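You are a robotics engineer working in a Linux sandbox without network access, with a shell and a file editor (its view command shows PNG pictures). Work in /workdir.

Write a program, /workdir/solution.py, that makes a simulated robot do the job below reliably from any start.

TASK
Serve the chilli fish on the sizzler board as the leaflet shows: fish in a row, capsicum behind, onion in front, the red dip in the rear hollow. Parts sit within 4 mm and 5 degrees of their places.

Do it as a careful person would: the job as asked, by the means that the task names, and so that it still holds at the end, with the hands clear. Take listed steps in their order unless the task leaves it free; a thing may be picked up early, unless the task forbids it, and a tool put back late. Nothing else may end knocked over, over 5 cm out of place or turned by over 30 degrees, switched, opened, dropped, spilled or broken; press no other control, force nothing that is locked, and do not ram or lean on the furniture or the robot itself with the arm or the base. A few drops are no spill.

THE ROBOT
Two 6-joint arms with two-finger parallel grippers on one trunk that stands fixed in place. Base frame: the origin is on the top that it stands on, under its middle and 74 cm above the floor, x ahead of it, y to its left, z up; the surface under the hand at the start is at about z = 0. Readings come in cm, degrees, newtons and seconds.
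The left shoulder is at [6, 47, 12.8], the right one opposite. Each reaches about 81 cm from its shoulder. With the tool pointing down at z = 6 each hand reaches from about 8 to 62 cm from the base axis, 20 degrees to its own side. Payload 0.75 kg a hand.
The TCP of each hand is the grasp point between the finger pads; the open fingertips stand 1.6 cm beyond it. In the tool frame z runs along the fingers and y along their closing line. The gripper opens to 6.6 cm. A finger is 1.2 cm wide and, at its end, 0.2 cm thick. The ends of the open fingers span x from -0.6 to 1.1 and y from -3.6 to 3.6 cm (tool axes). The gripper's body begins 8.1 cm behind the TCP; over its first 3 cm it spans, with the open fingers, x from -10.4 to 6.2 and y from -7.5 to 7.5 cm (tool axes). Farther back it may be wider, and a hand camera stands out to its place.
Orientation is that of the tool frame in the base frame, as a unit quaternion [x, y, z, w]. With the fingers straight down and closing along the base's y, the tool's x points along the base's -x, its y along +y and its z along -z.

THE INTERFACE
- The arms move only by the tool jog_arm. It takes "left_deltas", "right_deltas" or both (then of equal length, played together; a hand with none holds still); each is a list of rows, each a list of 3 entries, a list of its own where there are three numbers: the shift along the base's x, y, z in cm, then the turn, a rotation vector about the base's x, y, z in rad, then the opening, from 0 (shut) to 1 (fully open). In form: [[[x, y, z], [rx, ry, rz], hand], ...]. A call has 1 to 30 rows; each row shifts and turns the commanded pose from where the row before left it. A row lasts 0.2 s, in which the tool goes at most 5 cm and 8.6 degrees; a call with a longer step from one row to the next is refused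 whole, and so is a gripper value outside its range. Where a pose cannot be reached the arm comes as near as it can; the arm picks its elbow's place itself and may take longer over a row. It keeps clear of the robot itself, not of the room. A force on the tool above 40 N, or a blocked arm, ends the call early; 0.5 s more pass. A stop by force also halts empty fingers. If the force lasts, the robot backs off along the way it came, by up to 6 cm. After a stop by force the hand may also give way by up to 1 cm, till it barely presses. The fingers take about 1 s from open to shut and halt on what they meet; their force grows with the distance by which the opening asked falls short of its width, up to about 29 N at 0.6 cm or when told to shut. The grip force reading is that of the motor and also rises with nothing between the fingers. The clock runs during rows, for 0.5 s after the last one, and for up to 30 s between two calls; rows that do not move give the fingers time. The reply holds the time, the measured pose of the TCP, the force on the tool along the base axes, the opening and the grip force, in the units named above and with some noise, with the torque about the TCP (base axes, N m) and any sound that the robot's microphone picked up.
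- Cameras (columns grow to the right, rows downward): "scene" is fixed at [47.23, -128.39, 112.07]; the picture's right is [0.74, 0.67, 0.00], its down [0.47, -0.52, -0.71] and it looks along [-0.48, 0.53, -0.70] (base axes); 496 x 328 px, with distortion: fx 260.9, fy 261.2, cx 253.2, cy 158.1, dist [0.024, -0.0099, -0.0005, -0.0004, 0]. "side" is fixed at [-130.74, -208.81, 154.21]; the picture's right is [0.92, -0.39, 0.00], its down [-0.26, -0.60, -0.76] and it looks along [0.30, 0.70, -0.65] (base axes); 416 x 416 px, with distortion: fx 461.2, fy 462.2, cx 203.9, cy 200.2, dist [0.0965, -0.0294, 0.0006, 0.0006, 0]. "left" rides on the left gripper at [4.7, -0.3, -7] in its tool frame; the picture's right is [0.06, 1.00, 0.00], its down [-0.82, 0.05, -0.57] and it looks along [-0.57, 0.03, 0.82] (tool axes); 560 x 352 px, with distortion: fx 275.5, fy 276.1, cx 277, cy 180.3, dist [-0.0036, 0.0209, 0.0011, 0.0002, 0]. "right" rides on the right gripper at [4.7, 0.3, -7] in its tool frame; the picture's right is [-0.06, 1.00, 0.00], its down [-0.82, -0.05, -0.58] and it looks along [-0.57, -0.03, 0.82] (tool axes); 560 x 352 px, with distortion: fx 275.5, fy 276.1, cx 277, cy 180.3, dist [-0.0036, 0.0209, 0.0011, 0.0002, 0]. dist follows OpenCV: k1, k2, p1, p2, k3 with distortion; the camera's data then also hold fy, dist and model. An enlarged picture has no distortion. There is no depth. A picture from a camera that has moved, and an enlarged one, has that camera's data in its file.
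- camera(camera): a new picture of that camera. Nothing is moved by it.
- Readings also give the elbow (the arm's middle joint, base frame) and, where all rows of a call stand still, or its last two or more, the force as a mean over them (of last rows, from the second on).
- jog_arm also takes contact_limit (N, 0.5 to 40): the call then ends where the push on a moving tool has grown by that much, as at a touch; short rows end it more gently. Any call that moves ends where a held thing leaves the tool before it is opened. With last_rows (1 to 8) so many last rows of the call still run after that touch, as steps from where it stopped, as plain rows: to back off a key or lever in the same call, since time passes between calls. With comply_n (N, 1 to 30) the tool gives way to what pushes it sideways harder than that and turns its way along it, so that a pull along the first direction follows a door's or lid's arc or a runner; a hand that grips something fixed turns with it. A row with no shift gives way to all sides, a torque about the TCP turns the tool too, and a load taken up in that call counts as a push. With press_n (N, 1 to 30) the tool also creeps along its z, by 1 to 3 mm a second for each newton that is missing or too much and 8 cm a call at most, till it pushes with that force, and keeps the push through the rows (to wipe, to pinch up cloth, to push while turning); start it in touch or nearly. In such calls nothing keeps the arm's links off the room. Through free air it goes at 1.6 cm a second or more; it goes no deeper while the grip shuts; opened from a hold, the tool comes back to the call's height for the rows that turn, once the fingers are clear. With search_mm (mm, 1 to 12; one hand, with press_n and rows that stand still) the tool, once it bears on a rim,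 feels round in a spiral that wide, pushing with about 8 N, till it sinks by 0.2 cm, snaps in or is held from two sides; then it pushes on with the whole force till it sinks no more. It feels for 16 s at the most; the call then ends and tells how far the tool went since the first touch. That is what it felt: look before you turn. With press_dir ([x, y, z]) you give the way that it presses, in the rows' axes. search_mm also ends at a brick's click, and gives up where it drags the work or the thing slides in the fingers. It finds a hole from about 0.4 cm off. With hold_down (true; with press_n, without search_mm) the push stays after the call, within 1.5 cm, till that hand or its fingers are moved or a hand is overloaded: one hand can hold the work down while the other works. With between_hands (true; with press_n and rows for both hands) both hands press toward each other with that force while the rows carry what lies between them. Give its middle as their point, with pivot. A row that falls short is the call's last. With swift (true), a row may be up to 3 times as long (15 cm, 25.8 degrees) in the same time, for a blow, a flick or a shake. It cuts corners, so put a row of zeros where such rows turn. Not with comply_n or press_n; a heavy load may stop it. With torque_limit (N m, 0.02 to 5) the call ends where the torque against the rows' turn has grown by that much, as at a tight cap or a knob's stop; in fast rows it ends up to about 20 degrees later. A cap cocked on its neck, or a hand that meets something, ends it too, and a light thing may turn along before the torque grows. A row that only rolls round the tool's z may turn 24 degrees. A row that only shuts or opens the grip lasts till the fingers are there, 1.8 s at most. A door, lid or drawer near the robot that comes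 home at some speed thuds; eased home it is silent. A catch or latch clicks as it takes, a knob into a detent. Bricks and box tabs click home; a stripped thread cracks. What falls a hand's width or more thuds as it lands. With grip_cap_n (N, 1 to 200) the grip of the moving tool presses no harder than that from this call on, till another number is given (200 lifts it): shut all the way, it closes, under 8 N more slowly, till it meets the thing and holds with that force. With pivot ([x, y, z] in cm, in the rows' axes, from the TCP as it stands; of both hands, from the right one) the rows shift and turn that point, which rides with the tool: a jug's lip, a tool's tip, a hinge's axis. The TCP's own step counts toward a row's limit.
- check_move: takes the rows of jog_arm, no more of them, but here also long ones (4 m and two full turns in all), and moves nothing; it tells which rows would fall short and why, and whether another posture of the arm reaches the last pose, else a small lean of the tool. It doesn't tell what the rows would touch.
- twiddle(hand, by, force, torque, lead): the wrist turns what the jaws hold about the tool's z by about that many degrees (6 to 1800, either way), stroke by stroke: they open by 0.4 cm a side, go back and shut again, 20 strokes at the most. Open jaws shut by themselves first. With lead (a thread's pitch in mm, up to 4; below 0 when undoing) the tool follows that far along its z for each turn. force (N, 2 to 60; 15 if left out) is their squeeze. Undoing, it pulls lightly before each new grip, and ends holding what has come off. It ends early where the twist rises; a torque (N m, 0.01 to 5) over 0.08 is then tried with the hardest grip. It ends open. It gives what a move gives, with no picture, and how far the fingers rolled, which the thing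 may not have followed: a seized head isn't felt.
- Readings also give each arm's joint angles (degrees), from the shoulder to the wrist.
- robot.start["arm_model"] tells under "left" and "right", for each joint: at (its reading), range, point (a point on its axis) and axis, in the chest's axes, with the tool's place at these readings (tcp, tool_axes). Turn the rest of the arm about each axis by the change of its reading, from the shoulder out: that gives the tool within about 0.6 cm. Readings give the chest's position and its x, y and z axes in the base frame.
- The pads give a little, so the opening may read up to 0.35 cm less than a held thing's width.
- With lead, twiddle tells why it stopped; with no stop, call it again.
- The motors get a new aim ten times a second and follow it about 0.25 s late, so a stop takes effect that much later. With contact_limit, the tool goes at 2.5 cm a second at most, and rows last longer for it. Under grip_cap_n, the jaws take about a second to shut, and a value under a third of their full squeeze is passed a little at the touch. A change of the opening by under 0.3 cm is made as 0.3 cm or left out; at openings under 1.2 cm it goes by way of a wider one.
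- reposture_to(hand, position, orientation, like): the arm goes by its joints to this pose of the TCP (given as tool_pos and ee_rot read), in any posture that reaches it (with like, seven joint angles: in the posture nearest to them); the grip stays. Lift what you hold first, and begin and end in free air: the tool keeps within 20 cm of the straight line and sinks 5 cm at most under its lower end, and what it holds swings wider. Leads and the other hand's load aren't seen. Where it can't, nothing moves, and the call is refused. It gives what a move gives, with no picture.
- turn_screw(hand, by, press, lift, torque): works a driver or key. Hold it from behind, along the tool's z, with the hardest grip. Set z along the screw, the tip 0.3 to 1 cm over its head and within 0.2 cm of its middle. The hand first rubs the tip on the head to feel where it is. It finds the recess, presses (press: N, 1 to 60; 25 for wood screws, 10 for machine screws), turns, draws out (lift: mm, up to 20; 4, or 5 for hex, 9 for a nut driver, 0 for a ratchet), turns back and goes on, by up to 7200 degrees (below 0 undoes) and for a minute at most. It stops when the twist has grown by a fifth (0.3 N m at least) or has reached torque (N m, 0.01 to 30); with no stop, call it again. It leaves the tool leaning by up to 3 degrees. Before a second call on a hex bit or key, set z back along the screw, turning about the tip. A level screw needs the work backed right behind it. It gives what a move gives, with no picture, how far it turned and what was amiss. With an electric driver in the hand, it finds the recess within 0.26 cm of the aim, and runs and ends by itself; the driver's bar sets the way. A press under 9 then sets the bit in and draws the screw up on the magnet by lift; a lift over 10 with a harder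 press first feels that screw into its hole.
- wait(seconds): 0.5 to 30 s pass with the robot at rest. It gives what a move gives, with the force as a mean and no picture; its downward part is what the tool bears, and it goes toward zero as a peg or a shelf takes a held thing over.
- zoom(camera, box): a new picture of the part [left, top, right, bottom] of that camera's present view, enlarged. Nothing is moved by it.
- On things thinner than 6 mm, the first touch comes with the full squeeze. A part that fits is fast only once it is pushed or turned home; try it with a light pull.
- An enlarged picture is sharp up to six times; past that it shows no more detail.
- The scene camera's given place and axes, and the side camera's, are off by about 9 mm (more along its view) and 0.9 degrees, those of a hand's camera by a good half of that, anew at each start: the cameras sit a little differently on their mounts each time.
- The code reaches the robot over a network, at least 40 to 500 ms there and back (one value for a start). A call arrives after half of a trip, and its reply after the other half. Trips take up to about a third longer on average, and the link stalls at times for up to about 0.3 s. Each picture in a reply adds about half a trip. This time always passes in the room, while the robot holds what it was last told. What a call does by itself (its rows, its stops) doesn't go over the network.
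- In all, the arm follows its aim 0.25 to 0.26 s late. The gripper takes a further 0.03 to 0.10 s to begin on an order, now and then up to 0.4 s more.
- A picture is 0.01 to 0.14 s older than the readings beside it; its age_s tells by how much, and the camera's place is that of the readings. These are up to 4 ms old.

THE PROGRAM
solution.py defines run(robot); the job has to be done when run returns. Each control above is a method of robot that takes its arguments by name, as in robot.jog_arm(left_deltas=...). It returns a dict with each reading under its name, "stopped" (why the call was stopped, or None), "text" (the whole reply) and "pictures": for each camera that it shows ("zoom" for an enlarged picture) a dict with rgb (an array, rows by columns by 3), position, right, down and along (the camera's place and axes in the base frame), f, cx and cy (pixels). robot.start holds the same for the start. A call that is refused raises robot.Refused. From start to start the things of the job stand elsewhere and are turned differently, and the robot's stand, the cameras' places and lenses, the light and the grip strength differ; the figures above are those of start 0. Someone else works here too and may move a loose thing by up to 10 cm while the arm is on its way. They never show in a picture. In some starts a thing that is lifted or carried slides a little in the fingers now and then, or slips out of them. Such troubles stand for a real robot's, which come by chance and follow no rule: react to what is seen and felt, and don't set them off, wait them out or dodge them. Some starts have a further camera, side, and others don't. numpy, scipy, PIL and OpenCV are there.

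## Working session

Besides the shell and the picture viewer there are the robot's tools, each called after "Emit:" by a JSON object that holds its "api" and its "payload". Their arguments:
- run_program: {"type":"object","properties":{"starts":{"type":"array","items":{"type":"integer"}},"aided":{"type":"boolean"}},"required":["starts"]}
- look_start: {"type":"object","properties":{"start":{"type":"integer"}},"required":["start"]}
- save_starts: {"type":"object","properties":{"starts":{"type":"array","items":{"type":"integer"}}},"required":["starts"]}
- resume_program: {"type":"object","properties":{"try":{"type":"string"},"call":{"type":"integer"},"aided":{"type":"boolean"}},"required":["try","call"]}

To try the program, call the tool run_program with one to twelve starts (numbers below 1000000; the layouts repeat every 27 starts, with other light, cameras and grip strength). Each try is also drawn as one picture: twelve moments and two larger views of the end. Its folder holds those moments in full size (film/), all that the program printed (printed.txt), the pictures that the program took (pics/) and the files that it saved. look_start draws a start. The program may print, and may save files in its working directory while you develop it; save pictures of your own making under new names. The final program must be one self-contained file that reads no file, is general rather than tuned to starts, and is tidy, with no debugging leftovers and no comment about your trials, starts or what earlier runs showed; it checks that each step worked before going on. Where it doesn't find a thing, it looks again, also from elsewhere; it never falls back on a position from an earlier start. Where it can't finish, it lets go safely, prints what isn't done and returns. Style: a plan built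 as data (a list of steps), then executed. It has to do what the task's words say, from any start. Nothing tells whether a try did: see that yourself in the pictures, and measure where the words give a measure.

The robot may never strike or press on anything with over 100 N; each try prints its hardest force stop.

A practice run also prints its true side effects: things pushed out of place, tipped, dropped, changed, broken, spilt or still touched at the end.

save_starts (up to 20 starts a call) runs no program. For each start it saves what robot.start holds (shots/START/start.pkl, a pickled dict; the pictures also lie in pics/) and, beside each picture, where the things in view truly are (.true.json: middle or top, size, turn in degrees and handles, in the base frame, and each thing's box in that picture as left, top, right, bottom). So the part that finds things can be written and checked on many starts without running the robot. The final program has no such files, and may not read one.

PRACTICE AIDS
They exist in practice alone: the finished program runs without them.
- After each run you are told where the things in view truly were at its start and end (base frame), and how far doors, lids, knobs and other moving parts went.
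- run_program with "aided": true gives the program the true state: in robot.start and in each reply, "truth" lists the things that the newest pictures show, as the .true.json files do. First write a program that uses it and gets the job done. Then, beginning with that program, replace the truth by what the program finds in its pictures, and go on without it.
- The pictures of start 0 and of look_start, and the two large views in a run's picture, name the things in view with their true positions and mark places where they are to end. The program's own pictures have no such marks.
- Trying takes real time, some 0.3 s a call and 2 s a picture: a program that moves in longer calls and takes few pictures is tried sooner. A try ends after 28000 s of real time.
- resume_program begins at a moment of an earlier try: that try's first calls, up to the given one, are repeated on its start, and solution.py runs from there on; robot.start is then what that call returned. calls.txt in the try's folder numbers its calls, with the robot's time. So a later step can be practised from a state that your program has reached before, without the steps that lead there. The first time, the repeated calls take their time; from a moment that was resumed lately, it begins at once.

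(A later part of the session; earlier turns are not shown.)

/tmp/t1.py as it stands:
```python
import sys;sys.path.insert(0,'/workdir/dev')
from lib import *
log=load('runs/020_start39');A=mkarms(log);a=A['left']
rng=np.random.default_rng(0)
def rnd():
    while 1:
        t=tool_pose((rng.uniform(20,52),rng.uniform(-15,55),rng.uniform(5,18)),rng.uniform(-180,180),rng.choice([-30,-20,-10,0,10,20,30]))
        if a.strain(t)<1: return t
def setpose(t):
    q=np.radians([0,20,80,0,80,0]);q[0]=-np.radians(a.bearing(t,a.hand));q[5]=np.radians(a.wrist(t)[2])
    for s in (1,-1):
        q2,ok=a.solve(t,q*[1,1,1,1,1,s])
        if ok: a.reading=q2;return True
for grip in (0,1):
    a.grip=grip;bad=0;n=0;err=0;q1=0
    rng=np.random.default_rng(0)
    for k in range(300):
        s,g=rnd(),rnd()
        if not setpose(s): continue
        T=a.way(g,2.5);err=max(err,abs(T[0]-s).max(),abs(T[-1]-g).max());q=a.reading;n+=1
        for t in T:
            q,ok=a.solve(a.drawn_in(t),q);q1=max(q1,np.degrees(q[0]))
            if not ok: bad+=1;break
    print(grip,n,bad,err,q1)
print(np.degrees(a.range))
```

```bash
cd /workdir; cat src/60_scene.py src/55_kinds.py src/80_plan.py
```

```text
# ------------------------------------------------------------------ the table and what is on it

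class Thing:
    def __init__(self, kind, frame):
        self.kind, self.frame = kind, frame

    def upright(self):
        return not isinstance(self.kind, Tumbled)

    def cloud(self):
        return place(self.frame, self.kind.cloud)

    def levels(self):
        return [place(self.frame, level) for level in self.kind.levels]

    def outside(self, spot):
        """How far a spot lies outside of the thing, seen from above; below 0 within it."""
        hull = cv2.convexHull(np.float32(self.cloud()[:, :2]))
        return -cv2.pointPolygonTest(hull, (float(spot[0]), float(spot[1])), True)


class Relief:
    """A map of heights, from the levels of some bodies."""
    cell, corner, size = 0.1, np.array([0.0, -80.0]), (800, 1600)

    def __init__(self, bodies):
        self.maps = {0: np.zeros(self.size, np.float32)}
        for levels in bodies:
            layer = np.zeros(self.size, np.float32)
            for level in levels:
                corners = np.int32((level[:, :2] - self.corner) / self.cell * 16)[:, ::-1]
                cv2.fillConvexPoly(layer, np.ascontiguousarray(corners), float(level[:, 2].max()), shift=4)
            np.maximum(self.maps[0], layer, out=self.maps[0])

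    def top(self, points, keep=0):
        """The greatest height within keep cm of points; the least if keep is below 0."""
        if keep not in self.maps:
            spread = cv2.dilate if keep > 0 else cv2.erode
            self.maps[keep] = spread(self.maps[0], disc(2 * round(abs(keep) / self.cell) + 1))
        cells = np.clip(np.rint((points[..., :2] - self.corner) / self.cell), 0, np.array(self.size) - 1).astype(int)
        return self.maps[keep][cells[..., 0], cells[..., 1]]


def cloth_levels(views):
    """The outline of the napkin, as something to keep the fingers off."""
    overhead = Overhead(views, "is cloth", 0.5)
    labels, count = ndimage.label(ndimage.binary_opening(closed(np.float32(overhead.value)) > 0.5, iterations=5))
    sizes = np.bincount(labels.ravel())[1:]
    if count == 0 or sizes.max() * overhead.cell ** 2 < 80:
        return []
    return [at_height(cv2.convexHull(np.float32(overhead.grid[labels == sizes.argmax() + 1][:, :2]))[:, 0], 0.9)]


class Scene:
    """The things on the table as last seen, all standing level at the height of what is under them.

    With tumbled, a patch of the right colour counts as a thing even if the upright outline does not fit it.
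    """

    def __init__(self, views, before=None, tumbled=False):
        self.things, self.fixtures = [], before.fixtures if before else []
        for kind in KINDS.values():
            self.find(kind, views, before.all(kind.name) if before else [])
            if self.all("board") and not self.fixtures:
                shoulders = [at_height(circle(11) + arm.shoulder[:2], 1.1) for arm in {view.arm for view in views}]
                self.fixtures = [shoulders, self.leaflet_levels(), cloth_levels(views)]
        for kind in KINDS.values():
            if tumbled and kind.lies and kind.name in self.missing():
                self.add(kind, [(score, patch) for patch, score in self.patches(kind, views, 0.12)])

    def all(self, name):
        return [thing for thing in self.things if thing.kind.name == name]

    def one(self, name):
        if not self.all(name):
            raise Trouble("the %s is not to be seen" % name)
        return self.all(name)[0]

    def missing(self):
        return [name for name, kind in KINDS.items() if len(self.all(name)) < kind.count]

    def leaflet_levels(self):
        """The leaflet leans back behind the board: steps that keep the hands out of that space."""
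        x, y = self.one("board").frame[:2, 3]
        return [at_height(rounded_box(40, 44, 1) + [x + 36 + 0.72 * z, y], z + 1) for z in range(26)]

    def relief(self, without=None):
        return Relief(self.fixtures + [thing.levels() for thing in self.things if thing is not without])

    def bearers(self, kind):
        """The things that one of a kind may stand on."""
        return [thing for thing in self.things if thing.kind.bears and thing.kind is not kind and kind.grips]

    def bearer_of(self, thing):
        """What a thing stands on, or else the bearer nearest to it."""
        spot = place(thing.frame, thing.kind.middle)
        return min(self.bearers(thing.kind), key=lambda bearer: (max(bearer.outside(spot), 0), -bearer.frame[2, 3]))

    def standing(self, kind, frame):
        """A pose set level on what lies under it."""
        spread = block((-0.25, 0, 0.25), (-0.25, 0, 0.25), [0]) * [kind.blot.length, kind.blot.width, 0]
        foot = place(frame, kind.middle + spread)
        result = levelled(frame, kind.middle)
        result[2, 3] = np.median(Relief([thing.levels() for thing in self.bearers(kind)]).top(foot))
        return result

    def in_front(self, thing):
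        """The clouds of the things that may hide some of a thing."""
        return [other.cloud() for other in self.things
                if other is not thing and other.kind.grips and not (other.kind.bears and thing.kind.grips)]

    def patches(self, kind, views, least, besides=None):
        """The free patches that have a kind's colour and size, each with its score of at least so much."""
        blot, found = kind.blot, []
        floor = Relief([thing.levels() for thing in self.bearers(kind)]).top(Overhead.grid)
        overhead = Overhead(views, blot.colour, ndimage.median_filter(floor, 7) + blot.z)
        if kind.grips:
            green = kind.name in ("dish", "lime", "capsicum")
            overhead.value[Relief(self.fixtures).top(overhead.grid, 0.8) > (0 if green else 1)] = 0
            sweeps = [[0] if kind.turns > 2 else range(0, 180, 5 if blot.length > 6 else 20)]
        else:
            sweeps = [range(-135, -45, 3), range(-45, 45, 3)]
        for yaws in sweeps:
            found += [(frame, score) for frame, score in overhead.find(blot.length, blot.width, yaws, kind.count + 8)
                      if score > least and not self.taken(kind, frame, besides)][:kind.count + 1]
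        return found

    def find(self, kind, views, earlier):
        """Adds the things of a kind that the views show: where they last were, or else where their colour is."""
        fits = [self.refine(kind, thing.frame, views) for thing in earlier]
        candidates = [(found.share ** 2, found.frame) for found in fits if found.share > 0.5]
        note("keep", kind.name, np.array([found.share for found in fits]))  #DBG
        if sum(found.share > 0.7 for found in fits) < kind.count:
            for patch, score in self.patches(kind, views, 0.3):
                found = self.settle(kind, patch, views)
                note("find", kind.name, "%.2f" % score, patch[:2, 3], "%.2f" % found.share)  #DBG
                if found.share > 0.45:
                    candidates.append((score * found.share, found.frame))
        self.add(kind, candidates)

    def add(self, kind, candidates):
        """Adds the things of a kind that are still missing, at the free poses with the best scores."""
        for _, frame in sorted(candidates, key=lambda candidate: -candidate[0]):
            if kind.name in self.missing() and not self.taken(kind, frame @ flat(kind.blot.x)):
                self.things.append(Thing(kind, self.standing(kind, frame)))

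    def taken(self, kind, patch, besides=None):
        """Whether a patch of colour belongs to a fixture or to a thing already found."""
        spot = patch[:3, 3]
        if self.fixtures and Relief(self.fixtures).top(spot) > 1:
            return True
        rivals = [thing for thing in self.things if thing is not besides and not kind.may_lie_on(thing.kind)]
        return any(thing.outside(spot) < 0.3 for thing in rivals)

    def refine(self, kind, frame, views):
        """Fits a kind's outline near a pose, in the views that show that place best."""
        chosen = nearest(views, place(frame, kind.middle), 3 if kind.grips else 10)
        sigma, others, fits = (1, 1, 0.1, 0.005, 0.005, 0.3), self.in_front(Thing(kind, frame)), []
        for shape in filter(None, (kind.afar, kind.shape)):
            rough = fit(shape, chosen, self.standing(kind, frame), sigma, 1.0, others, kind.middle)
            fits.append(fit(shape, chosen, self.standing(kind, rough.frame), sigma, 0.5, others, kind.middle))
        return best(fits, 0.8)

    def settle(self, kind, patch, views):
        """Fits a kind's outline, either way round, to a patch of its colour."""
        fits = [self.refine(kind, patch @ flat(yaw=side) @ flat(-kind.blot.x), views)
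                for side in ((0, 180) if kind.turns == 1 else (0,))]
        if kind.name == "spoon":
            return max(fits, key=lambda found: edge_strength(
                BOWL_SHAPE, nearest(views, place(found.frame, BOWL_SHAPE.points.mean(0))), found.frame))
        return max(fits, key=lambda found: found.share)

    def examine(self, thing, views):
        """Finds, from some close views, how a thing lies that may have tumbled."""
        kind, fits = thing.kind, []
        patches = [patch for patch, _ in self.patches(kind, views, 0.12, thing) if apart(patch, thing.frame) < 4]
        if not patches:
            raise Trouble("the %s is not where it was" % kind.name)
        others = [other.cloud() for other in self.things if other.kind.turns > 2 and other is not thing]
        for lie in kind.lies:
            frame = self.standing(kind, patches[0]) @ pose(kind.middle) @ lie @ pose(-kind.middle)
            for reach in (1.0, 0.5):
                found = fit(kind.body, views, frame, (0.8, 0.8, 0.6, 0.3, 0.3, 0.3), reach, others, kind.middle)
                frame = found.frame
            fits.append(found)
        found = max(fits, key=lambda found: found.share + 0.03 * (tilt_of(found.frame) < 12))
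        note("   examine", kind.name, "best %.2f tilt %d" % (found.share, tilt_of(found.frame)), "upright %.2f" % max([0] + [f.share for f in fits if tilt_of(f.frame) < 12]), found.frame[:3, 3], truly(views[-1], thing, found.frame))  #DBG
        if found.share < 0.5:
            raise Trouble("it cannot be made out how the %s lies" % kind.name)
        axis = found.frame[:3, 0] if kind.turns == 1 else np.cross(UP, found.frame[:3, 2])
        level = flat(*place(found.frame, kind.middle), np.degrees(np.arctan2(axis[1], axis[0])))
        thing.frame = self.standing(kind, level)
        lie = inverse(thing.frame) @ found.frame
        if tilt_of(lie) > 12 or lie[2, 3] > 0.7:
            thing.kind = Tumbled(kind, lie)

    def align(self, view, bearer, spot):
        """Corrects the arm's drift so that, round a spot, a bearer shows where it is known to stand. Gives the doubt."""
        pivot = place(inverse(bearer.frame), spot)
        sigma, others = (0.3, 0.3, 0.15, 0.01, 0.01, 0.01), self.in_front(bearer)
        reaches = (0.8, 0.3, 1.5) if bearer.kind.name == "board" else (0.8, 0.3)
        found = best((fit(bearer.kind.shape, [view], bearer.frame, sigma, reach, others, pivot) for reach in reaches), 0.7)
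        note("   align", bearer.kind.name, "%.2f %d %.2f" % found[1:], offset(bearer.frame @ pose(pivot), found.frame @ pose(pivot)) * [1, 1, 1, 57, 57, 57])  #DBG
        if bearer.kind.name == "tray":
            if found.count < 40 or np.linalg.norm(place(found.frame, pivot) - spot) > 0.6:
                return np.inf
        elif found.share < 0.4 and found.count > 30:
            raise Trouble("the %s is not where it was" % bearer.kind.name)
        if found.share < 0.55:
            return np.inf
        view.arm.drift = bearer.frame @ inverse(found.frame) @ view.arm.drift
        view.update()
        return found.doubt

    def sight(self, thing, view, enough=-1, reach=0.7):
        """Fits a standing thing in a view where it was last seen; if not enough of it fits, a little to any side."""
        kind, others = thing.kind, self.in_front(thing)
        sigma = (0.6, 0.6, 0.12, 0.01, 0.01, 0.2 if kind.turns == 1 else 0.001)
        shifts = at_height(np.r_[[[0, 0]], circle(0.9, 6)[:6]], 0)
        return best((fit(kind.shape, [view], moved(thing.frame, shift), sigma, reach, others, kind.middle)
                     for shift in shifts), enough)


def nearest(views, spot, count=3):
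    """The views that show a spot from nearest and most steeply."""
    def merit(view):
        ring = spot + at_height(circle(2.5, 8), 0)
        return view.sees(ring).mean() ** 2 * unit(view.eye - spot)[2] ** 3 / np.linalg.norm(view.eye - spot)
    return sorted(views, key=merit)[-count:]


# ------------------------------------------------------------------ kinds of things and how to take them

TIP = np.array([0.3, 0.0, 1.6])

# How far a finger opens beyond a thing, how far it then keeps from others (below 0: it may ease them aside),
# and what that costs in a plan.
Room = collections.namedtuple("Room", "opening keep cost")
ROOMS = [Room(0.7, 0.35, 0.0), Room(0.45, 0.2, 0.6), Room(0.27, 0.1, 2.0),
         Room(0.2, 0.0, 7.0), Room(0.2, -0.1, 9.0), Room(0.2, -0.2, 11.0), Room(0.2, -0.3, 13.0)]

# Kinds whose colour is also found on another.
LOOKALIKES = [("spoon", "dish"), ("lime", "dish"), ("lime", "capsicum")]

Grip = collections.namedtuple("Grip", "tool pinch width cost")
Blot = collections.namedtuple("Blot", "colour length width z x")


def hand_cloud(gap, shut):
    """Points on the lower faces of the hand, and where its fingertips pass as they close from gap to shut."""
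    finger = [block(np.linspace(-0.3, 0.95, 4), (shut / 2, (shut + gap) / 4 + 0.1), [TIP[2]])]
    for rise in (0, 0.3, 0.6, 1.0, 1.5, 2.0, 2.7, 3.5, 5.0):
        xs = np.linspace(-0.3 - 0.37 * rise, 0.95 + 0.2 * rise, 4)
        finger += [block(xs, [gap / 2 + 0.2 + 0.43 * rise], [TIP[2] - rise]), block(xs[::3], [gap / 2], [TIP[2] - rise])]
    finger = np.vstack(finger)
    body = block(np.linspace(-10.4, 6.2, 6), np.linspace(-7.5, 7.5, 6), [-8.1])
    return np.vstack([finger, finger * [1, -1, 1], body, block((3, 6.5), (-2.5, 0, 2.5), [-6])])


def pinches(point, yaw, width, tips, cost=0.0, roll=0.0, leans=range(-30, 31, 10)):
    """Grips that close on a point of a thing, along its y turned by yaw and roll, from both sides and leaning.

    tips gives, for some heights of the fingertips over the thing's foot, what they cost in a plan.
    """
    grips = []
    for tip, extra in tips.items():
        pinch = np.r_[point[:2], max(point[2], tip + 0.25)]
        line = flat(*pinch, yaw) @ pose(rotation=turn([np.radians(roll), 0, 0]))
        for lean in leans:
            sine, cosine = np.sin(np.radians(lean)), np.cos(np.radians(lean))
            aside = 0.5 * sine
            depth = (pinch[2] - tip - abs(0.6 * sine) + aside * sine) / cosine
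            pad = TIP + [aside, 0, -depth]
            price = cost + extra + lean ** 2 / (200 if lean > 0 else 150 if roll else 400)
            grips += [Grip(line @ tool_pose((0, 0, 0), side, lean) @ pose(-pad), pinch, width, price) for side in (0, 180)]
    return grips


def layers(points, heights):
    """The outlines of a rounded body, each with the height that it reaches."""
    hulls = [cv2.convexHull(np.float32(points[points[:, 2] >= low, :2]))[:, 0] for low in (0, *heights[:-1])]
    return [at_height(hull, high) for hull, high in zip(hulls, heights)]


class Kind:
    """What is known of a kind of thing.

    shape is its outline, afar another that a survey may show better, and blot the patch of colour that it is
    found by. levels are its tops and hollows, later ones drawn over earlier ones. bears tells whether others
    stand on it, and turns in how many ways it looks the same. A kind that may tumble has a body, which is its
    shape from all sides, and lies, the turns from which the search for its pose begins. A kind that is seated
    in a hollow may brush the hollow's edge with the fingers, is rubbed to and fro till it sinks in, and is
    let go from a small drop. sway is by how many degrees it may sag in the fingers.
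    """

    def __init__(self, name, count, shape, blot, levels, grips=(), force=5, bears=False, turns=1, body=None, lies=(),
                 afar=None, brush=0.0, rubs=(), drop=0.0, sway=0):
        self.name, self.count, self.shape, self.blot, self.levels = name, count, shape, blot, levels
        self.grips, self.force, self.bears, self.turns, self.afar = grips, force, bears, turns, afar
        self.body, self.lies, self.brush, self.rubs, self.drop, self.sway = body, lies, brush, rubs, drop, sway
        self.cloud = np.vstack([*levels, *(level * [0.85, 0.85, 0] for level in levels)])
        self.middle = np.array([blot.x, 0, blot.z])
        self.hands = [np.array([place(grip.tool, hand_cloud(opening(grip, room), grip.width)) for grip in grips])
                      for room in ROOMS]

    def may_lie_on(self, other):
        if other.name == self.name or (self.name, other.name) in LOOKALIKES:
            return False
        return other.bears or bool(self.lies and other.lies is PIECE_LIES)


class Tumbled(Kind):
    """A thing that has come to lie at a pose in its level frame. It is taken where its kind's first grip pinches it."""

    def __init__(self, kind, lie):
        grip = kind.grips[0]
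        self.lie, self.points = lie, place(lie, kind.cloud if kind.turns > 1 else kind.body.points)
        pinch, top, leans = place(lie, grip.pinch), self.points[:, 2].max(), range(-45, 40, 10)
        tips = {max(pinch[2] - 0.7, 0.3): 0, max(pinch[2] - 0.3, 0.5): 0.8}
        ends = pinches(pinch, 90, grip.width - 0.1, tips, 30 * max(abs(lie[2, 0]) - 0.25, 0), leans=leans)
        sides = pinches(self.points.mean(0), 0, np.ptp(self.points[:, 1]), tips, 3.0)
        super().__init__(kind.name, 0, Posed(kind.body, lie), kind.blot._replace(z=place(lie, kind.middle)[2]),
                         layers(self.points, (top - 0.6, top - 0.3, top)), ends + sides, kind.force)

    def righted(self, most):
        """Its pose over a floor when it is rolled toward upright, by so many degrees at the most."""
        roll = np.clip(np.arctan2(self.lie[1, 2], self.lie[2, 2]), *np.radians([-most, most]))
        frame = pose(rotation=turn([roll, 0, 0])) @ pose(-self.middle)
        return moved(frame, (0.1 - place(frame, self.points)[:, 2].min()) * UP)


def opening(grip, room):
    return min(grip.width + 2 * room.opening, FULL_GAP)


def lies(sides, tilts):
    """Turns by some rolls and pitches, each way round."""
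    return [flat(yaw=side) @ pose(rotation=turn(np.radians([*tilt, 0]))) for side in sides for tilt in tilts]


LEVEL_LIES = [flat(), flat(z=1.6)]
PIECE_LIES = lies((0, 180), [(roll, 0) for roll in range(0, 360, 45)] + [(0, 35), (0, -35)])


def chunk(name, colour, fringe):
    skin = Skin(chunk_arch(), colour, fringe)
    corners = pinches((0, 1.0, 0.8), 90, 3.8, {0.25: 0, 0.45: 1.0}, 1.2)
    flanks = pinches((0, 0.35, 0.8), 90, 3.65, {0.25: 0}, 0.2, leans=(-10, 0, 10))
    across = pinches((0, 0, 1.4), 0, 2.45, {0.5: 0, 0.85: 0.3, 1.1: 0.8, 1.35: 2.5})
    return Kind(name, 2, skin, Blot("is " + name, 3.3, 2.2, 1.2, 0), layers(skin.points, (1.1, 1.4, 1.7)),
                flanks + corners + across, body=chunk_body("is " + name), lies=PIECE_LIES)


def fish():
    skin, tips = Fish(), {0.4: 0, 0.65: 0.3, 1.0: 0.8, 1.45: 4.0}
    lengthwise = [pinches((0, y, 1.3), 90, 4.55, tips, cost) for y, cost in ((0.35, 0), (0, 0.6), (0.7, 0.7))]
    across = [pinches((x, 0.08, 1.3), 0, 3.3, tips, cost) for x, cost in ((0, 0.2), (-0.6, 0.8), (0.6, 0.8))]
    return Kind("fish", 5, skin, Blot("is fish", 4.2, 3.0, 1.2, 0), layers(skin.points, (1.6, 1.9, 2.2, 2.45)),
                sum(lengthwise + across, []), body=skin, lies=PIECE_LIES)


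def lime():
    rim = Patch(circle(1.985), 2.15, "pith", 0.25)
    return Kind("lime", 1, rim, Blot("is lime", 3.9, 3.9, 2.0, 0), [at_height(circle(2.03), 2.2)],
                pinches((0, 0, 1.9), 0, 4.05, {1.1: 0, 1.5: 1.0}), turns=24, body=rim,
                lies=LEVEL_LIES + lies((0, 90, 180, 270), [(28, 0)]), afar=Patch(circle(1.625), 2.15, "flesh", 0.25))


def spoon():
    """Its handle is taken a little off the middle, so that one finger fits a narrow gap beside it."""
    handle = [pinches((x, y, 0.9), 0, 1.4, {0.4: 0, 0.75: 2.5}, cost)
              for x, cost in ((2.3, 0), (3.8, 1.0)) for y in (-0.2, 0.2)]
    neck = pinches((-0.7, 0, 0.7), 0, 0.75, {0.45: 0}, 2.0)
    levels = [at_height(rounded_box(6, 0.75, 0.3) + [-2, 0], 1.2), at_height(circle(1.0) * [2.7, 1.9] + [-6.7, 0], 1.2),
              at_height(rounded_box(8.7, 1.35, 0.2) + [5.03, 0], 1.42)]
    return Kind("spoon", 1, Spoon(), Blot("is handle", 8.6, 1.6, 1.0, 5.03), levels, sum(handle, neck),
                force=15, sway=10)


def dip(name, shape):
    return Kind(name + " dip", 1, shape, Blot("is " + name, 4.8, 4.8, 2.7, 0), [at_height(circle(2.8), 3.4)],
                pinches((0, 0, 3.3), 0, 5.6, {2.2: 0}), force=10, turns=24, body=shape, lies=LEVEL_LIES)


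# The hollows of the board, as x, y, z and yaw in its frame.
DISH_SEAT = (-4.5, 2.6, 1.4, 0)
SPOON_SEAT = (-4.8, -7.8, 1.4, 0)
HOLLOWS = {"chilli dip": (13.8, 6.8, 1.4, 0), "soy dip": (13.8, -0.2, 1.4, 0), "lime": (13.8, -7.0, 1.4, 0)}

KINDS = {kind.name: kind for kind in [
    Kind("board", 1, BOARD_SHAPE, Blot("is wood", 36.6, 22, 2.0, 0),
         [at_height(rounded_box(36.6, 22, 1.3), 2.0), place(flat(*DISH_SEAT), at_height(rounded_box(22.8, 13.9, 1.5), 0)),
          place(flat(*SPOON_SEAT), at_height(rounded_box(20, 4.4, 1), 0)),
          *(place(flat(*seat), at_height(circle(radius), 0)) for seat, radius in zip(HOLLOWS.values(), (2.3, 2.3, 1.8)))],
         bears=True, turns=2),
    Kind("tray", 2, Patch(rounded_box(24, 30, 1.6), 1.3, "pale"), Blot("is tray", 24, 30, 1.0, 0),
         [at_height(rounded_box(24, 30, 1.6), 1.3), at_height(rounded_box(23.3, 29.3, 1.3), 0.4)], bears=True, turns=2),
    Kind("dish", 1, Leaf(LEAF_EDGE, 0.45, "leaf"), Blot("is leaf", 18.8, 10.2, 0.45, 0),
         [at_height(rounded_box(26.6, 4.4, 0.5), 2.0), at_height(rounded_box(23.4, 14.5, 2), 2.0),
          at_height(rounded_box(21.7, 12.8, 1.4), 0.45)],
         [grip for wall in (1, -1) for roll, cost in ((18, 0), (10, 3), (2, 7))
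          for grip in pinches((0, 6.75 * wall, 1.3), 0, 0.7, {0.55: 0}, cost, -roll * wall, range(-35, 36, 5))],
         force=200, bears=True, brush=0.45, rubs=[(0, 0), (0, -0.45), (0, 0.4)], drop=0.25, sway=27),
    dip("chilli", Dip(2.62, "bright red", -0.45)),
    dip("soy", Dip(2.79, "dark", 0.2)),
    chunk("capsicum", "green", -0.5),
    chunk("onion", "purple", -0.3),
    fish(),
    lime(),
    spoon(),
]}


# ------------------------------------------------------------------ the plan

# What goes on what, its seat there (x, y, z, yaw), how many cm and degrees it may be off, and by what factor
# these grow once it has been passed or moved often.
Step = collections.namedtuple("Step", "what on seat shift twist lenience")

PLAN = [
    Step("dish", "board", DISH_SEAT, 0.17, 0.9, 1.7),
    *(Step("fish", "dish", (4.1 * slot, 0, 0.5, 90), 0.275, 3.0, 1.25) for slot in range(-2, 3)),
    *(Step("capsicum", "dish", (x, 4.1, 0.5, 0), 0.275, 3.0, 1.25) for x in (-4.5, 4.5)),
    *(Step("onion", "dish", (x, -4.1, 0.5, 0), 0.275, 3.0, 1.25) for x in (-4.5, 4.5)),
    *(Step(dip, "board", HOLLOWS[dip], 0.23, 3.0, 1.3) for dip in ("soy dip", "chilli dip")),
    Step("spoon", "board", SPOON_SEAT, 0.25, 2.5, 1.25),
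    Step("lime", "board", HOLLOWS["lime"], 0.19, 3.0, 1.45),
]


def run(robot):
    waiter = Waiter(robot, PLAN)
    for stage in (waiter.work, waiter.leave):
        try:
            stage()
        except (Trouble, robot.Refused) as trouble:
            print("Cannot go on:", trouble)
    for step in PLAN:
        if step not in waiter.served:
            reason = waiter.troubles.get(step, "it was not reached")
            print("Not done: %s on the %s at (%.1f, %.1f): %s" % (step.what, step.on, *step.seat[:2], reason))
```

```bash
cd /workdir; cat src/45_sight.py src/40_shapes.py; cat dev/dbg.py dev/log.py; cat dev/t1.py; cat dev/show.py
```

```text
# ------------------------------------------------------------------ finding and measuring

Match = collections.namedtuple("Match", "points normals pixels expected")
Fit = collections.namedtuple("Fit", "frame share count doubt")


def match_outline(shape, colour, frame, view, reach, blocked=None):
    """Pairs the outline of a shape at a pose with the edges of a colour that a view shows near it."""
    points, normals = shape.outline(view, frame)
    visible, found, pixels = find_edges(view, view.colour(colour), place(frame, points), normals, reach, blocked)
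    return Match(points[found], normals[found], pixels[found], visible.sum())


def cover(view, clouds):
    """The pixels behind the fingers and behind other things, which are given as convex clouds of points."""
    mask = np.zeros(view.hidden.shape, np.uint8)
    for cloud in clouds:
        if view.local(cloud)[:, 2].mean() > 2:
            cv2.fillConvexPoly(mask, cv2.convexHull(np.int32(np.clip(view.project(cloud), -20000, 20000))), 1)
    return np.maximum(view.hidden, cv2.dilate(mask, np.ones((5, 5), np.uint8)))


def fit(shape, views, guess, sigma, reach=0.5, others=(), pivot=(0, 0, 0)):
    """The pose at which a shape's outline lies on the edges in some views, within reach cm of a guess.

    sigma tells how far the guess may be off at the shape's pivot: three shifts and three turns (rad).
    The result also tells what share of the outline in view fits, how many of its points are in view,
    and by how many cm a pixel's error could move the pivot sideways.
    """
    frame, about, fringe, colour = guess, pose(pivot), shape.fringe, shape.colour_at(guess)
    scales = [view.focal / np.linalg.norm(view.eye - place(guess, pivot)) for view in views]
    covers = [cover(view, others) for view in views]
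    for width in (reach, reach, reach / 2, min(reach / 3, 0.2), 0.12):
        reaches = [max(3, round(width * scale)) for scale in scales]
        matches = [match_outline(shape, colour, frame, *sight) for sight in zip(views, reaches, covers)]
        for _ in range(2):
            blocks, errors = [], []
            for view, match in zip(views, matches):
                points = place(frame, match.points)
                slope = view.slope(points, match.normals)
                blocks.append(np.c_[slope, np.cross(points - place(frame, pivot), slope), np.ones(len(points))])
                errors.append(((view.project(points) - match.pixels) * match.normals).sum(1) + fringe)
            errors = np.concatenate(errors)
            prior = np.r_[offset(guess @ about, frame @ about), fringe - shape.fringe]
            step = robust_step(np.vstack(blocks), errors, max(reaches) / 3, prior, [*sigma, 0.4])
            frame, fringe = shifted(frame @ about, step[:6]) @ inverse(about), fringe + step[6]
    fitting = np.exp(-0.5 * (errors / max(1.3, 0.06 * max(scales))) ** 2)
    jacobian = np.vstack(blocks) * fitting[:, None]
    spread = np.linalg.inv(jacobian.T @ jacobian + np.diag(np.r_[sigma, 0.4] ** -2))[:2, :2]
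    count = sum(match.expected for match in matches)
    return Fit(frame, fitting.sum() / max(count, 20), count, np.linalg.norm(spread, 2) ** 0.5)


def best(fits, enough):
    """Goes through fits till the share is enough. A later one is preferred only if it is clearly better."""
    found = None
    for other in fits:
        if found is None or other.share > found.share + 0.07:
            found = other
        if found.share > enough:
            break
    return found


class Trace(Shape):
    """The outline of a thing just as one view showed it. It holds for later views from the same side."""

    def __init__(self, shape, view, frame, others):
        self.colour = shape.colour_at(frame)
        match = match_outline(shape, self.colour, frame, view, 4, cover(view, others))
        rays = at_height((match.pixels - view.centre) / view.focal, 1)
        self.points = place(inverse(frame) @ view.frame, rays * view.local(place(frame, match.points))[:, 2:])
        self.normals = match.normals

    def outline(self, view, frame):
        return self.points, self.normals


def edge_strength(shape, views, frame):
    """How clearly an outline shows as an edge, whether the inside is the darker or the lighter."""
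    strengths = [0.0]
    for view in views:
        points, normals = shape.outline(view, frame)
        points = place(frame, points)
        steps = np.arange(-4, 4.1)[:, None] * view.focal / np.linalg.norm(view.eye - frame[:3, 3]) / 12
        lines = view.project(points)[:, None] + steps * normals[:, None]
        strengths += list(np.abs(np.diff(sample(view.colour(shape.colour), lines))).max(1)[view.sees(points)])
    return np.percentile(strengths, 35)


class Overhead:
    """A map of one colour seen from above, pieced together from views."""
    cell = 0.4
    grid = np.stack(np.broadcast_arrays(*np.meshgrid(np.arange(8, 62, cell), np.arange(-72, 76, cell)), 0.0), -1)

    def __init__(self, views, colour, heights):
        points = self.grid + np.asarray(heights)[..., None] * UP
        total, self.seen = np.zeros(points.shape[:2]), np.zeros(points.shape[:2])
        for view in views:
            pixels = view.project(points)
            steep = np.clip(unit(view.eye - points)[..., 2] - 0.45, 0, 1)
            weight = (sample(view.hidden, pixels, 1) < 0.5) * steep ** 4
            total += weight * sample(view.colour(colour), pixels)
            self.seen += weight
        self.value = total / (self.seen + 1e-12)

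    def find(self, length, width, yaws, count, border=1.1):
        """The level poses at which the colour best fills a box and not its border, each with its score up to 1."""
        votes = np.float32(np.where(self.seen > 1e-7, 2 * self.value - 1, 0 if length > 15 else -1))
        half = int((np.hypot(length, width) / 2 + border) / self.cell) + 2
        grid = np.stack(np.meshgrid(*[np.arange(-half, half + 1) * self.cell] * 2), -1)
        radius, scores = min(length / 2, width / 2, 2.5), []
        for yaw in yaws:
            local = np.abs(grid @ flat(yaw=yaw)[:2, :2]) - [length / 2 - radius, width / 2 - radius]
            beyond = np.linalg.norm(np.maximum(local, 0), axis=-1) + np.minimum(local.max(-1), 0) - radius
            inside, outside = (beyond < 0) & (beyond > -3), (beyond > border / 3) & (beyond < border * 4 / 3)
            kernel = np.float32(inside / inside.sum() - outside / outside.sum()) / 2
            scores.append(cv2.filter2D(votes, -1, kernel, borderType=cv2.BORDER_CONSTANT))
        best, turns, found = np.max(scores, 0), np.argmax(scores, 0), []
        for _ in range(count):
            spot = np.unravel_index(best.argmax(), best.shape)
            found.append((flat(*self.grid[spot][:2], 0, yaws[turns[spot]]), best[spot]))
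            best[np.linalg.norm(self.grid - self.grid[spot], axis=-1) < max(2.6, length / 2)] = -1
        return found


# ------------------------------------------------------------------ shapes

def table(text, columns):
    return np.array(text.split(), float).reshape(-1, columns) / 100


def circle(radius, count=48):
    angles = np.linspace(0, 2 * np.pi, count + 1)
    return radius * np.c_[np.cos(angles), np.sin(angles)]


def resample(polygon, spacing):
    """Evenly spaced points round a polygon, and their tangents."""
    loop = np.vstack([polygon, polygon[:1]])
    way = np.r_[0, np.cumsum(np.linalg.norm(np.diff(loop, axis=0), axis=1))]
    marks = np.arange(spacing / 2, way[-1], spacing)
    before, points, after = (np.transpose([np.interp((marks + shift) % way[-1], way, axis) for axis in loop.T])
                             for shift in (-0.1, 0, 0.1))
    return points, unit(after - before)


def rounded_box(length, width, radius):
    arcs = [circle(radius, 32)[8 * k:8 * k + 9] + [x * (length / 2 - radius), y * (width / 2 - radius)]
            for k, (x, y) in enumerate(((1, 1), (-1, 1), (-1, -1), (1, -1)))]
    return np.vstack(arcs)


def block(x, y, z):
    return np.stack(np.meshgrid(x, y, z), -1).reshape(-1, 3).astype(float)


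def toward_eye(points, eye, z):
    """Where the lines from points to the eye pass the level z."""
    return points + (eye - points) * ((z - points[:, 2:]) / (eye[2] - points[:, 2:]))


class Shape:
    """The look of a thing, in a frame whose origin lies under the thing's middle.

    outline() tells what a view should show of its edge: points of the shape, and their outward normals in
    the picture. Its fringe is by how many pixels its colour reaches beyond that edge.
    """
    colour, fringe = None, 0.0

    def colour_at(self, frame):
        return self.colour


class Patch(Shape):
    """A level patch of one colour."""

    def __init__(self, polygon, z, colour, spacing=0.5, fringe=0.0):
        points, tangents = resample(polygon, spacing)
        self.points, self.tangents = at_height(points, z), at_height(tangents, 0)
        self.colour, self.fringe = colour, fringe

    def shown(self, eye):
        return self.points, self.tangents

    def outline(self, view, frame):
        points, tangents = self.shown(place(inverse(frame), view.eye))
        return points, view.normals(place(frame, points), tangents @ frame[:3, :3].T)


class Slab(Patch):
    """An upright slab: of a side that faces the camera, the lower edge bounds it."""

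    def shown(self, eye):
        facing = ((eye - self.points) * np.cross(self.tangents, UP)).sum(1) > 0
        return self.points * np.where(facing[:, None], [1, 1, 0], 1), self.tangents


class Leaf(Patch):
    """The cabbage leaf, as far as the dish's wall lets it show."""

    def shown(self, eye):
        clear = (np.abs(toward_eye(self.points, eye, 2.0)[:, :2]) < [11.0, 6.6]).all(1)
        return self.points[clear], self.tangents[clear]


class Dip(Patch):
    """The surface of a dip, as far as it shows through the mouth of its glass."""
    radius, level, top = 2.43, 2.5, 3.4

    def __init__(self, mouth, colour, fringe):
        super().__init__(circle(self.radius), self.level, colour, 0.3, fringe)
        self.mouth, self.rim = mouth, Patch(circle(mouth), self.top, colour, 0.3)

    def shown(self, eye):
        far = np.hypot(*toward_eye(self.points, eye, self.top)[:, :2].T) < self.mouth
        near = np.hypot(*toward_eye(self.rim.points, eye, self.level)[:, :2].T) < self.radius
        return np.r_[self.points[far], self.rim.points[near]], np.r_[self.tangents[far], self.rim.tangents[near]]


class Skin(Shape):
    """A curved surface of one colour: a grid whose rows run anticlockwise and follow each other upward."""

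    def __init__(self, grid, colour, fringe):
        self.points, self.colour, self.fringe = np.reshape(grid, (-1, 3)), colour, fringe
        index = np.arange(len(self.points)).reshape(np.shape(grid)[:2])
        self.faces = np.stack([index[:-1, :-1], index[:-1, 1:], index[1:, 1:], index[1:, :-1]], -1).reshape(-1, 4)

    def outline(self, view, frame):
        pixels, count = np.clip(view.project(place(frame, self.points)), -2000, 2000), len(self.points)
        first, second = (pixels[self.faces[:, k + 2]] - pixels[self.faces[:, k]] for k in (0, 1))
        faces = self.faces[first[:, 0] * second[:, 1] < first[:, 1] * second[:, 0]]
        mask = np.zeros(view.size[::-1], np.uint8)
        for corners in np.int32(np.round(pixels * 16))[faces]:
            cv2.fillConvexPoly(mask, corners, 1, shift=4)
        start, end = faces.ravel(), np.roll(faces, -1, 1).ravel()
        along = pixels[end] - pixels[start]
        normals = unit(along @ [[0, 1], [-1, 0]])
        keep = ~np.isin(start * count + end, end * count + start) & (np.linalg.norm(along, axis=1) > 0.5)
        keep &= sample(mask, (pixels[start] + pixels[end]) / 2 + 2 * normals, 0) == 0
        return (self.points[start[keep]] + self.points[end[keep]]) / 2, normals[keep]


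# A fish piece's radii as shares of an ellipsoid's: 40 round each of 8 latitudes.
FISH_RADII = table("""
    113 120 123 132 138 130 122 120 117 111 104 102 100 101 104 109 115 117 115 114
    111 115 118 114 117 120 121 116 106 109 115 113 114 120 134 132 120 114 110 106
     97 107 112 114 128 125 116 112 104  98  95  95  92  95  98 100 101 101 100 100
     97  97  97 100 104 105 106 104  98  95  98 100 104 117 125 120 113 105 100  96
     87  92  99 101 105 105 100  98  92  90  90  91  91  93  93  93  97  98  97  94
     89  88  88  90  94  99  98  99  91  88  90  93  97 120 123 106 103  99  93  90
     86  86  92  96  98  97  94  95  92  93  93  96  93  92  94  95  98 100  99 102
     96  90  91  89  98 106 104 103  96  90  92  93  95  99 104 101  95  93  91  87
     87  89  94 100 102 100 100 102 102 102  99  98  91  97 100 101 104 116 113 104
    102  94  94  93 100 114 118 114 108  96  98 100 104 106 103 102  98  95  92  87
     95 102 108 111 109 110 115 120 113 108 107 104  96 100 102 104 110 114 121 119
    103 100  99  99 101 107 110 110 110 104  99 102 109 113 111 105 102 100  98  96
    111 113 115 120 122 126 125 121 115 108 102  99  97 101 105 108 113 118 123 121
    111 109 107 106 104 102 103 103 105 106 102  99 102 107 109 107 109 109 109 110
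    105 106 107 108 109 110 110 109 107 104 102 100  98  99 101 103 105 107 110 109
    106 104 103 102 101 100 100 101 102 102 101 100 101 102 103 102 103 104 104 105
""", 40)

LEAF_EDGE = table("""
     927 -309   918 -192   940 -117   974   83   984  205   959  244   891  303   884  323   882  373   869  394
     847  407   737  427   716  447   690  490   646  510   465  507   315  534   160  544  -176  540  -292  525
    -431  494  -638  497  -667  487  -731  441  -860  427  -885  417  -899  398  -894  306  -942  243  -956  198
    -890 -172  -898 -209  -927 -272  -932 -307  -911 -341  -845 -383  -828 -447  -802 -470  -755 -478  -633 -471
    -595 -478  -518 -509  -463 -517  -152 -497   177 -504   406 -532   488 -533   545 -520   627 -486   731 -479
     776 -469   798 -448   804 -390   812 -376   900 -338
""", 2)


class Fish(Skin):
    """A fish piece. On the board its colour has to be told from the wood's."""

    def __init__(self):
        latitudes = np.radians([-90, -54, -42, -28, -12, 4, 19, 33, 48, 66, 90])
        radii = np.r_[np.outer([1.0, 1.22], np.ones(40)), FISH_RADII, np.full((1, 40), 0.95)]
        radii = np.pad(radii, ((0, 0), (0, 1)), "wrap")
        sphere = np.array([at_height(circle(np.cos(angle), 40), np.sin(angle)) for angle in latitudes])
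        super().__init__(sphere * radii[..., None] * [2.3, 1.55, 1.22] + [0.01, 0.04, 1.22], "red", -1.0)

    def colour_at(self, frame):
        return "crimson" if 1.95 < frame[2, 3] < 2.3 else "red"


CHUNK_CORNERS = np.array([[-1.23, -0.93], [1.21, -1.23], [-1.905, 0.99], [1.905, 1.23]])


def chunk_arch(length=1.0, top=1.705, fall=0.885):
    """The skin of a vegetable chunk arches over its four corners."""
    narrow, wide = (np.linspace(*ends, 13) for ends in (CHUNK_CORNERS[:2], CHUNK_CORNERS[2:]))
    arch = top - fall * np.linspace(-1, 1, 13) ** 2
    return np.array([at_height(row * [length, 1], arch) for row in np.linspace(narrow, wide, 8)])


def chunk_body(colour):
    """A whole chunk: a tube of skin and inner face, shut at both ends."""
    skin, inner = chunk_arch(), chunk_arch(0.87, 1.0, 0.83)
    skin, inner = (np.r_[(skin + inner)[:1] / 2, face, (skin + inner)[-1:] / 2] for face in (skin, inner))
    return Skin(np.hstack([skin, inner[:, ::-1], skin[:, :1]]), colour, 0.0)


class Posed(Shape):
    """A shape at some pose in its frame."""

    def __init__(self, shape, lie):
        self.shape, self.lie, self.colour, self.fringe = shape, lie, shape.colour, shape.fringe

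    def outline(self, view, frame):
        points, normals = self.shape.outline(view, frame @ self.lie)
        return place(self.lie, points), normals


class Spoon(Shape):
    """Its handle stands out on a pale ground. On the board its sides mirror the wood, and the bowl stands out."""
    colour, fringe = "steel", 0.5

    def __init__(self):
        square = resample(np.array([[-20, -4], [20, -4], [20, 4], [-20, 4]]), 2)[0] / [20, 4]
        square = np.vstack([square, square[:1]])
        profile = (0.08, 0), (0, 0.2), (0, 1.22), (0.15, 1.42), (0.665, 1.42)
        self.handle = Skin([at_height(square * [4.335 - inset, 0.665 - inset] + [5.035, 0], z) for inset, z in profile],
                           self.colour, self.fringe)
        self.top = Patch(rounded_box(8.65, 1.23, 0.2) + [4.96, 0], 1.25, self.colour, 0.4)
        self.bowl = Patch(circle(1.0)[3:-3] * [2.8, 2.0] + [-6.63, 0], 1.2, self.colour, 0.4)

    def colour_at(self, frame):
        return "grey" if frame[2, 3] > 0.9 else "steel"

    def outline(self, view, frame):
        parts = (self.top, self.bowl) if self.colour_at(frame) == "grey" else (self.handle,)
        return [np.vstack(rows) for rows in zip(*(part.outline(view, frame) for part in parts))]


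BOARD_SHAPE = Slab(rounded_box(36.6, 22.0, 1.3), 2.0, "wood")
BOWL_SHAPE = Patch(circle(1.0) * [2.7, 1.9] + [-6.7, 0], 1.0, "light")


np.set_printoptions(precision=2,suppress=True,linewidth=200)
def note(*a):
    with open('notes.txt','a') as f: print(*[('%.2f'%x if isinstance(x,float) else x) for x in a],file=f)
def truly(view,thing,frame=None):
    """truth of the thing relative to the true board, against the belief relative to the believed board"""
    r=view.arm.robot;T=r.log[-1]['out'].get('truth')
    if not T: return ''
    for t in T:
        if 'board' in t['name']: r.board=t
    frame=thing.frame if frame is None else frame;kind=thing.kind
    C=[t for t in T if kind.name in t['name']]
    if not C or not r.board: return ''
    B=W[0].scene.one('board').frame;M=B@inverse(flat(*r.board['centre'][:2],0,r.board['yaw']))
    c=place(frame,[0,0,kind.cloud[:,2].max()/2]);t=min(C,key=lambda t:np.linalg.norm(place(M,t['centre'])-c))
    return 'TRUE-est %s yaw %.1f tilt %s pic %d'%(place(M,t['centre'])-c,wrap(t['yaw']+yaw_of(M)-yaw_of(frame)),t['tilt'],len(r.log)-1)
W=[]
_init=Waiter.__init__
def _i(s,*a): W.append(s);_init(s,*a)
Waiter.__init__=_i
_run=run
def run(robot):
    robot=Logged(robot);robot.board=None
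    for t in robot.start.get('truth',[]):
        if 'board' in t['name']: robot.board=t
    try: _run(robot)
    except Exception:
        import traceback;note('CRASH',traceback.format_exc());print('CRASH',traceback.format_exc()[-200:])
    finally: robot.dump()
FITS=[]
_fit=fit
def fit(shape,views,guess,sigma,reach=.5,others=(),pivot=(0,0,0)):
    r=_fit(shape,views,guess,sigma,reach,others,pivot)
    if len(views)==1:
        v=views[0];FITS.append(dict(i=len(v.arm.robot.log)-1,kind=([k for k in KINDS if shape.colour in (KINDS[k].shape.colour,"grey" if k=="spoon" else 0) and (KINDS[k].shape is shape or isinstance(shape,Trace))]+['fish'])[0],trace=(shape.points,shape.normals) if isinstance(shape,Trace) else None,guess=guess,sigma=sigma,reach=reach,others=[np.float32(cv2.convexHull(np.float32(v.project(o)))) for o in others if v.local(o)[:,2].mean()>2],pivot=pivot,found=tuple(r),frame=v.frame,tool=v.tool,mount=v.arm.mount))
    return r
_dump=Logged.dump
def _d(s): _dump(s);pickle.dump(FITS,open('fits.pkl','wb'))
Logged.dump=_d
_go=Arm.go
def _g(s,goal,*a,**k):
    try: _go(s,goal,*a,**k)
    except Trouble:
        note('GO FAILED',len(s.robot.log),offset(s.pose,goal)*[1,1,1,57,57,57],goal[:3,3],s.force,s.strain(goal),np.degrees(s.reading));raise
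Arm.go=_g
def _true(name,near=None):
    for e in reversed(W[0].arms[0].robot.log):
        C=[t for t in e['out'].get('truth') or [] if name in t['name'] and not(name=='spoon' and 0)]
        if near is not None: C=[t for t in C if np.hypot(*(np.array(t['centre'][:2])-near))<2]
        if C: return min(C,key=lambda t:0 if near is None else np.hypot(*(np.array(t['centre'][:2])-near)))
        if near is not None and e['call']=='camera' and W[0].arms[0].robot.log[-1] is e and not FINAL: return None
FINAL=[]
def verdict(step):
    b=_true(step.on)
    if not b: return ''
    G=flat(*b['centre'][:2],b['foot_top_z'][0],b['yaw'])@flat(*step.seat);t=_true(step.what,G[:2,3])
    if not t: return 'far'
    d=place(inverse(flat(*G[:3,3],b['yaw'])),[*t['centre'][:2],t['foot_top_z'][0]])
    return '(%.1f %.1f %.1f|%d|%d)'%(*d,wrap(t['yaw']-yaw_of(G))*(KINDS[step.what].turns==1),t['tilt'])
_run2=run
def run(robot):
    _run2(robot);FINAL.append(1)
    s=' '.join(st.what[:2]+verdict(st) for st in PLAN);note('FINAL',s,'t=%d'%max(a.reply['t'] for a in W[0].arms),'spent',sum(W[0].spent.values()),'cpu %d'%time.process_time())
import pickle, time
class Logged:
    def __init__(s,robot):
        s._r=robot;s.start=robot.start;s.Refused=robot.Refused;s.log=[];s.tag=None
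        s._add('start',{},robot.start)
    def _add(s,n,kw,o):
        c={k:v for k,v in o.items() if k!='pictures'}
        c['pictures']={k:{a:b for a,b in p.items() if a!='rgb'} for k,p in o.get('pictures',{}).items()}
        s.log.append(dict(call=n,kw=kw,out=c,tag=s.tag))
    def __getattr__(s,n):
        f=getattr(s._r,n)
        def g(**kw):
            o=f(**kw);s._add(n,kw,o);return o
        return g
    def dump(s):
        pickle.dump(s.log,open('log.pkl','wb'))
"""free-tilt fits of dips in logged views"""
from show import *
import multiprocessing as mp
def one(run):
    out=[]
    try: log,arms,F=views_of(run)
    except Exception as e: return out
    seen=set()
    for f in F:
        if 'dip' not in f['kind'] or f['trace'] is not None or f['found'][1]<.5 or tilt_of(f['guess'])>1: continue
        fr=f['found'][0]
        if not 1.0<fr[2,3]<2.3 or (f['i'],f['kind']) in seen: continue
        seen.add((f['i'],f['kind']))
        v=view_at(log,arms,f);k=KINDS[f['kind']]
        ob=np.degrees(np.arccos(unit(v.eye-place(fr,k.middle))[2]));d=np.linalg.norm(v.eye-place(fr,k.middle))
        g=levelled(fr,k.middle)
        r=fit(k.shape,[v],g,(.4,.4,.3,.15,.15,.001),.4,(),k.middle)
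        T=[t for t in log[f['i']]['out'].get('truth') or [] if f['kind'] in t['name']]
        toward=unit((v.eye-place(fr,k.middle))*[1,1,0]);z=r.frame[:3,2]
        out.append((run[5:],f['i'],f['kind'],ob,d,r.count,f['found'][1],r.share,tilt_of(r.frame),np.degrees(z@toward),np.degrees(z@np.cross(UP,toward)),T[0]['tilt'] if T else -1,fr[2,3]))
    return out
if __name__=='__main__':
    runs=sorted(glob.glob('runs/02[2347]_*'))
    with mp.Pool(2) as p: R=sum(p.map(one,runs),[])
    pickle.dump(R,open('dev/tilt.pkl','wb'))
    for k in('chilli dip','soy dip'):
        for lo,hi in((0,12),(12,22),(22,30),(30,40),(40,50),(50,70)):
            for c0,c1 in((0,42),(42,99)):
                S=np.array([r[8:11]+r[7:8] for r in R if r[2]==k and lo<=r[3]<hi and c0<=r[5]<c1 and r[11]<2])
                if len(S): print(k,lo,hi,'count',c0,'n',len(S),'tilt 50/90/max',np.percentile(S[:,0],[50,90,100]),'along',S[:,1].mean().round(1),S[:,1].std().round(1),'across',S[:,2].mean().round(1),S[:,2].std().round(1),'share',np.percentile(S[:,3],[5,50]))
    for r in R:
        if r[11]>=2 or('1081' in r[0] and r[1]>600 and 'ch' in r[2]): print([round(x,2) if isinstance(x,float) else x for x in map(lambda x:float(x) if isinstance(x,np.floating) else x,r)])
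from lib import *
def views_of(run):
    log=load(run);arms=mkarms(log);F=pickle.load(open(run+'/fits.pkl','rb'));return log,arms,F
def view_at(log,arms,f):
    e=log[f['i']];a=arms[e['kw']['camera']];a.mount=f['mount'];v=mkview(e,arms);v.frame=f['frame'];v.tool=f['tool']
    for h in f['others']: pass
    return v
def shape_of(f):
    sh=KINDS[f['kind']].shape
    if f.get('trace'): t=Trace.__new__(Trace);t.points,t.normals=f['trace'];t.colour=sh.colour;return t
    return sh
def overlay(log,arms,F,i,k=1,col=None):
    fs=[f for f in F if f['i']==i];v=view_at(log,arms,fs[0])
    im=img(v) if col is None else cv2.cvtColor(np.uint8(np.clip(v.colour(col),0,1)*255),cv2.COLOR_GRAY2BGR)
    im=cv2.resize(im,None,fx=k,fy=k,interpolation=cv2.INTER_CUBIC)
    for f in fs:
        v.frame=f['frame'];sh=shape_of(f);fr=f['found'][0];P,N=sh.outline(v,fr)
        mask=np.zeros(v.hidden.shape,np.uint8)
        for h in f['others']: cv2.fillConvexPoly(mask,np.int32(np.clip(h,-20000,20000)),1)
        m=match_outline(sh,sh.colour_at(f["guess"]),fr,v,4,np.maximum(v.hidden,cv2.dilate(mask,np.ones((5,5),np.uint8))))
        dots(im,v.project(place(fr,P)),(255,80,0),k);dots(im,m.pixels,(0,255,0),k)
    cv2.putText(im,str(i),(5,18),0,.6,(255,255,255),2);return im
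if __name__=='__main__':
    run=sorted(glob.glob('runs/*'+sys.argv[1]))[-1];log,arms,F=views_of(run)
    I=[int(x) for x in sys.argv[2:]];grid([overlay(log,arms,F,i) for i in I],2 if len(I)>1 else 1)
```

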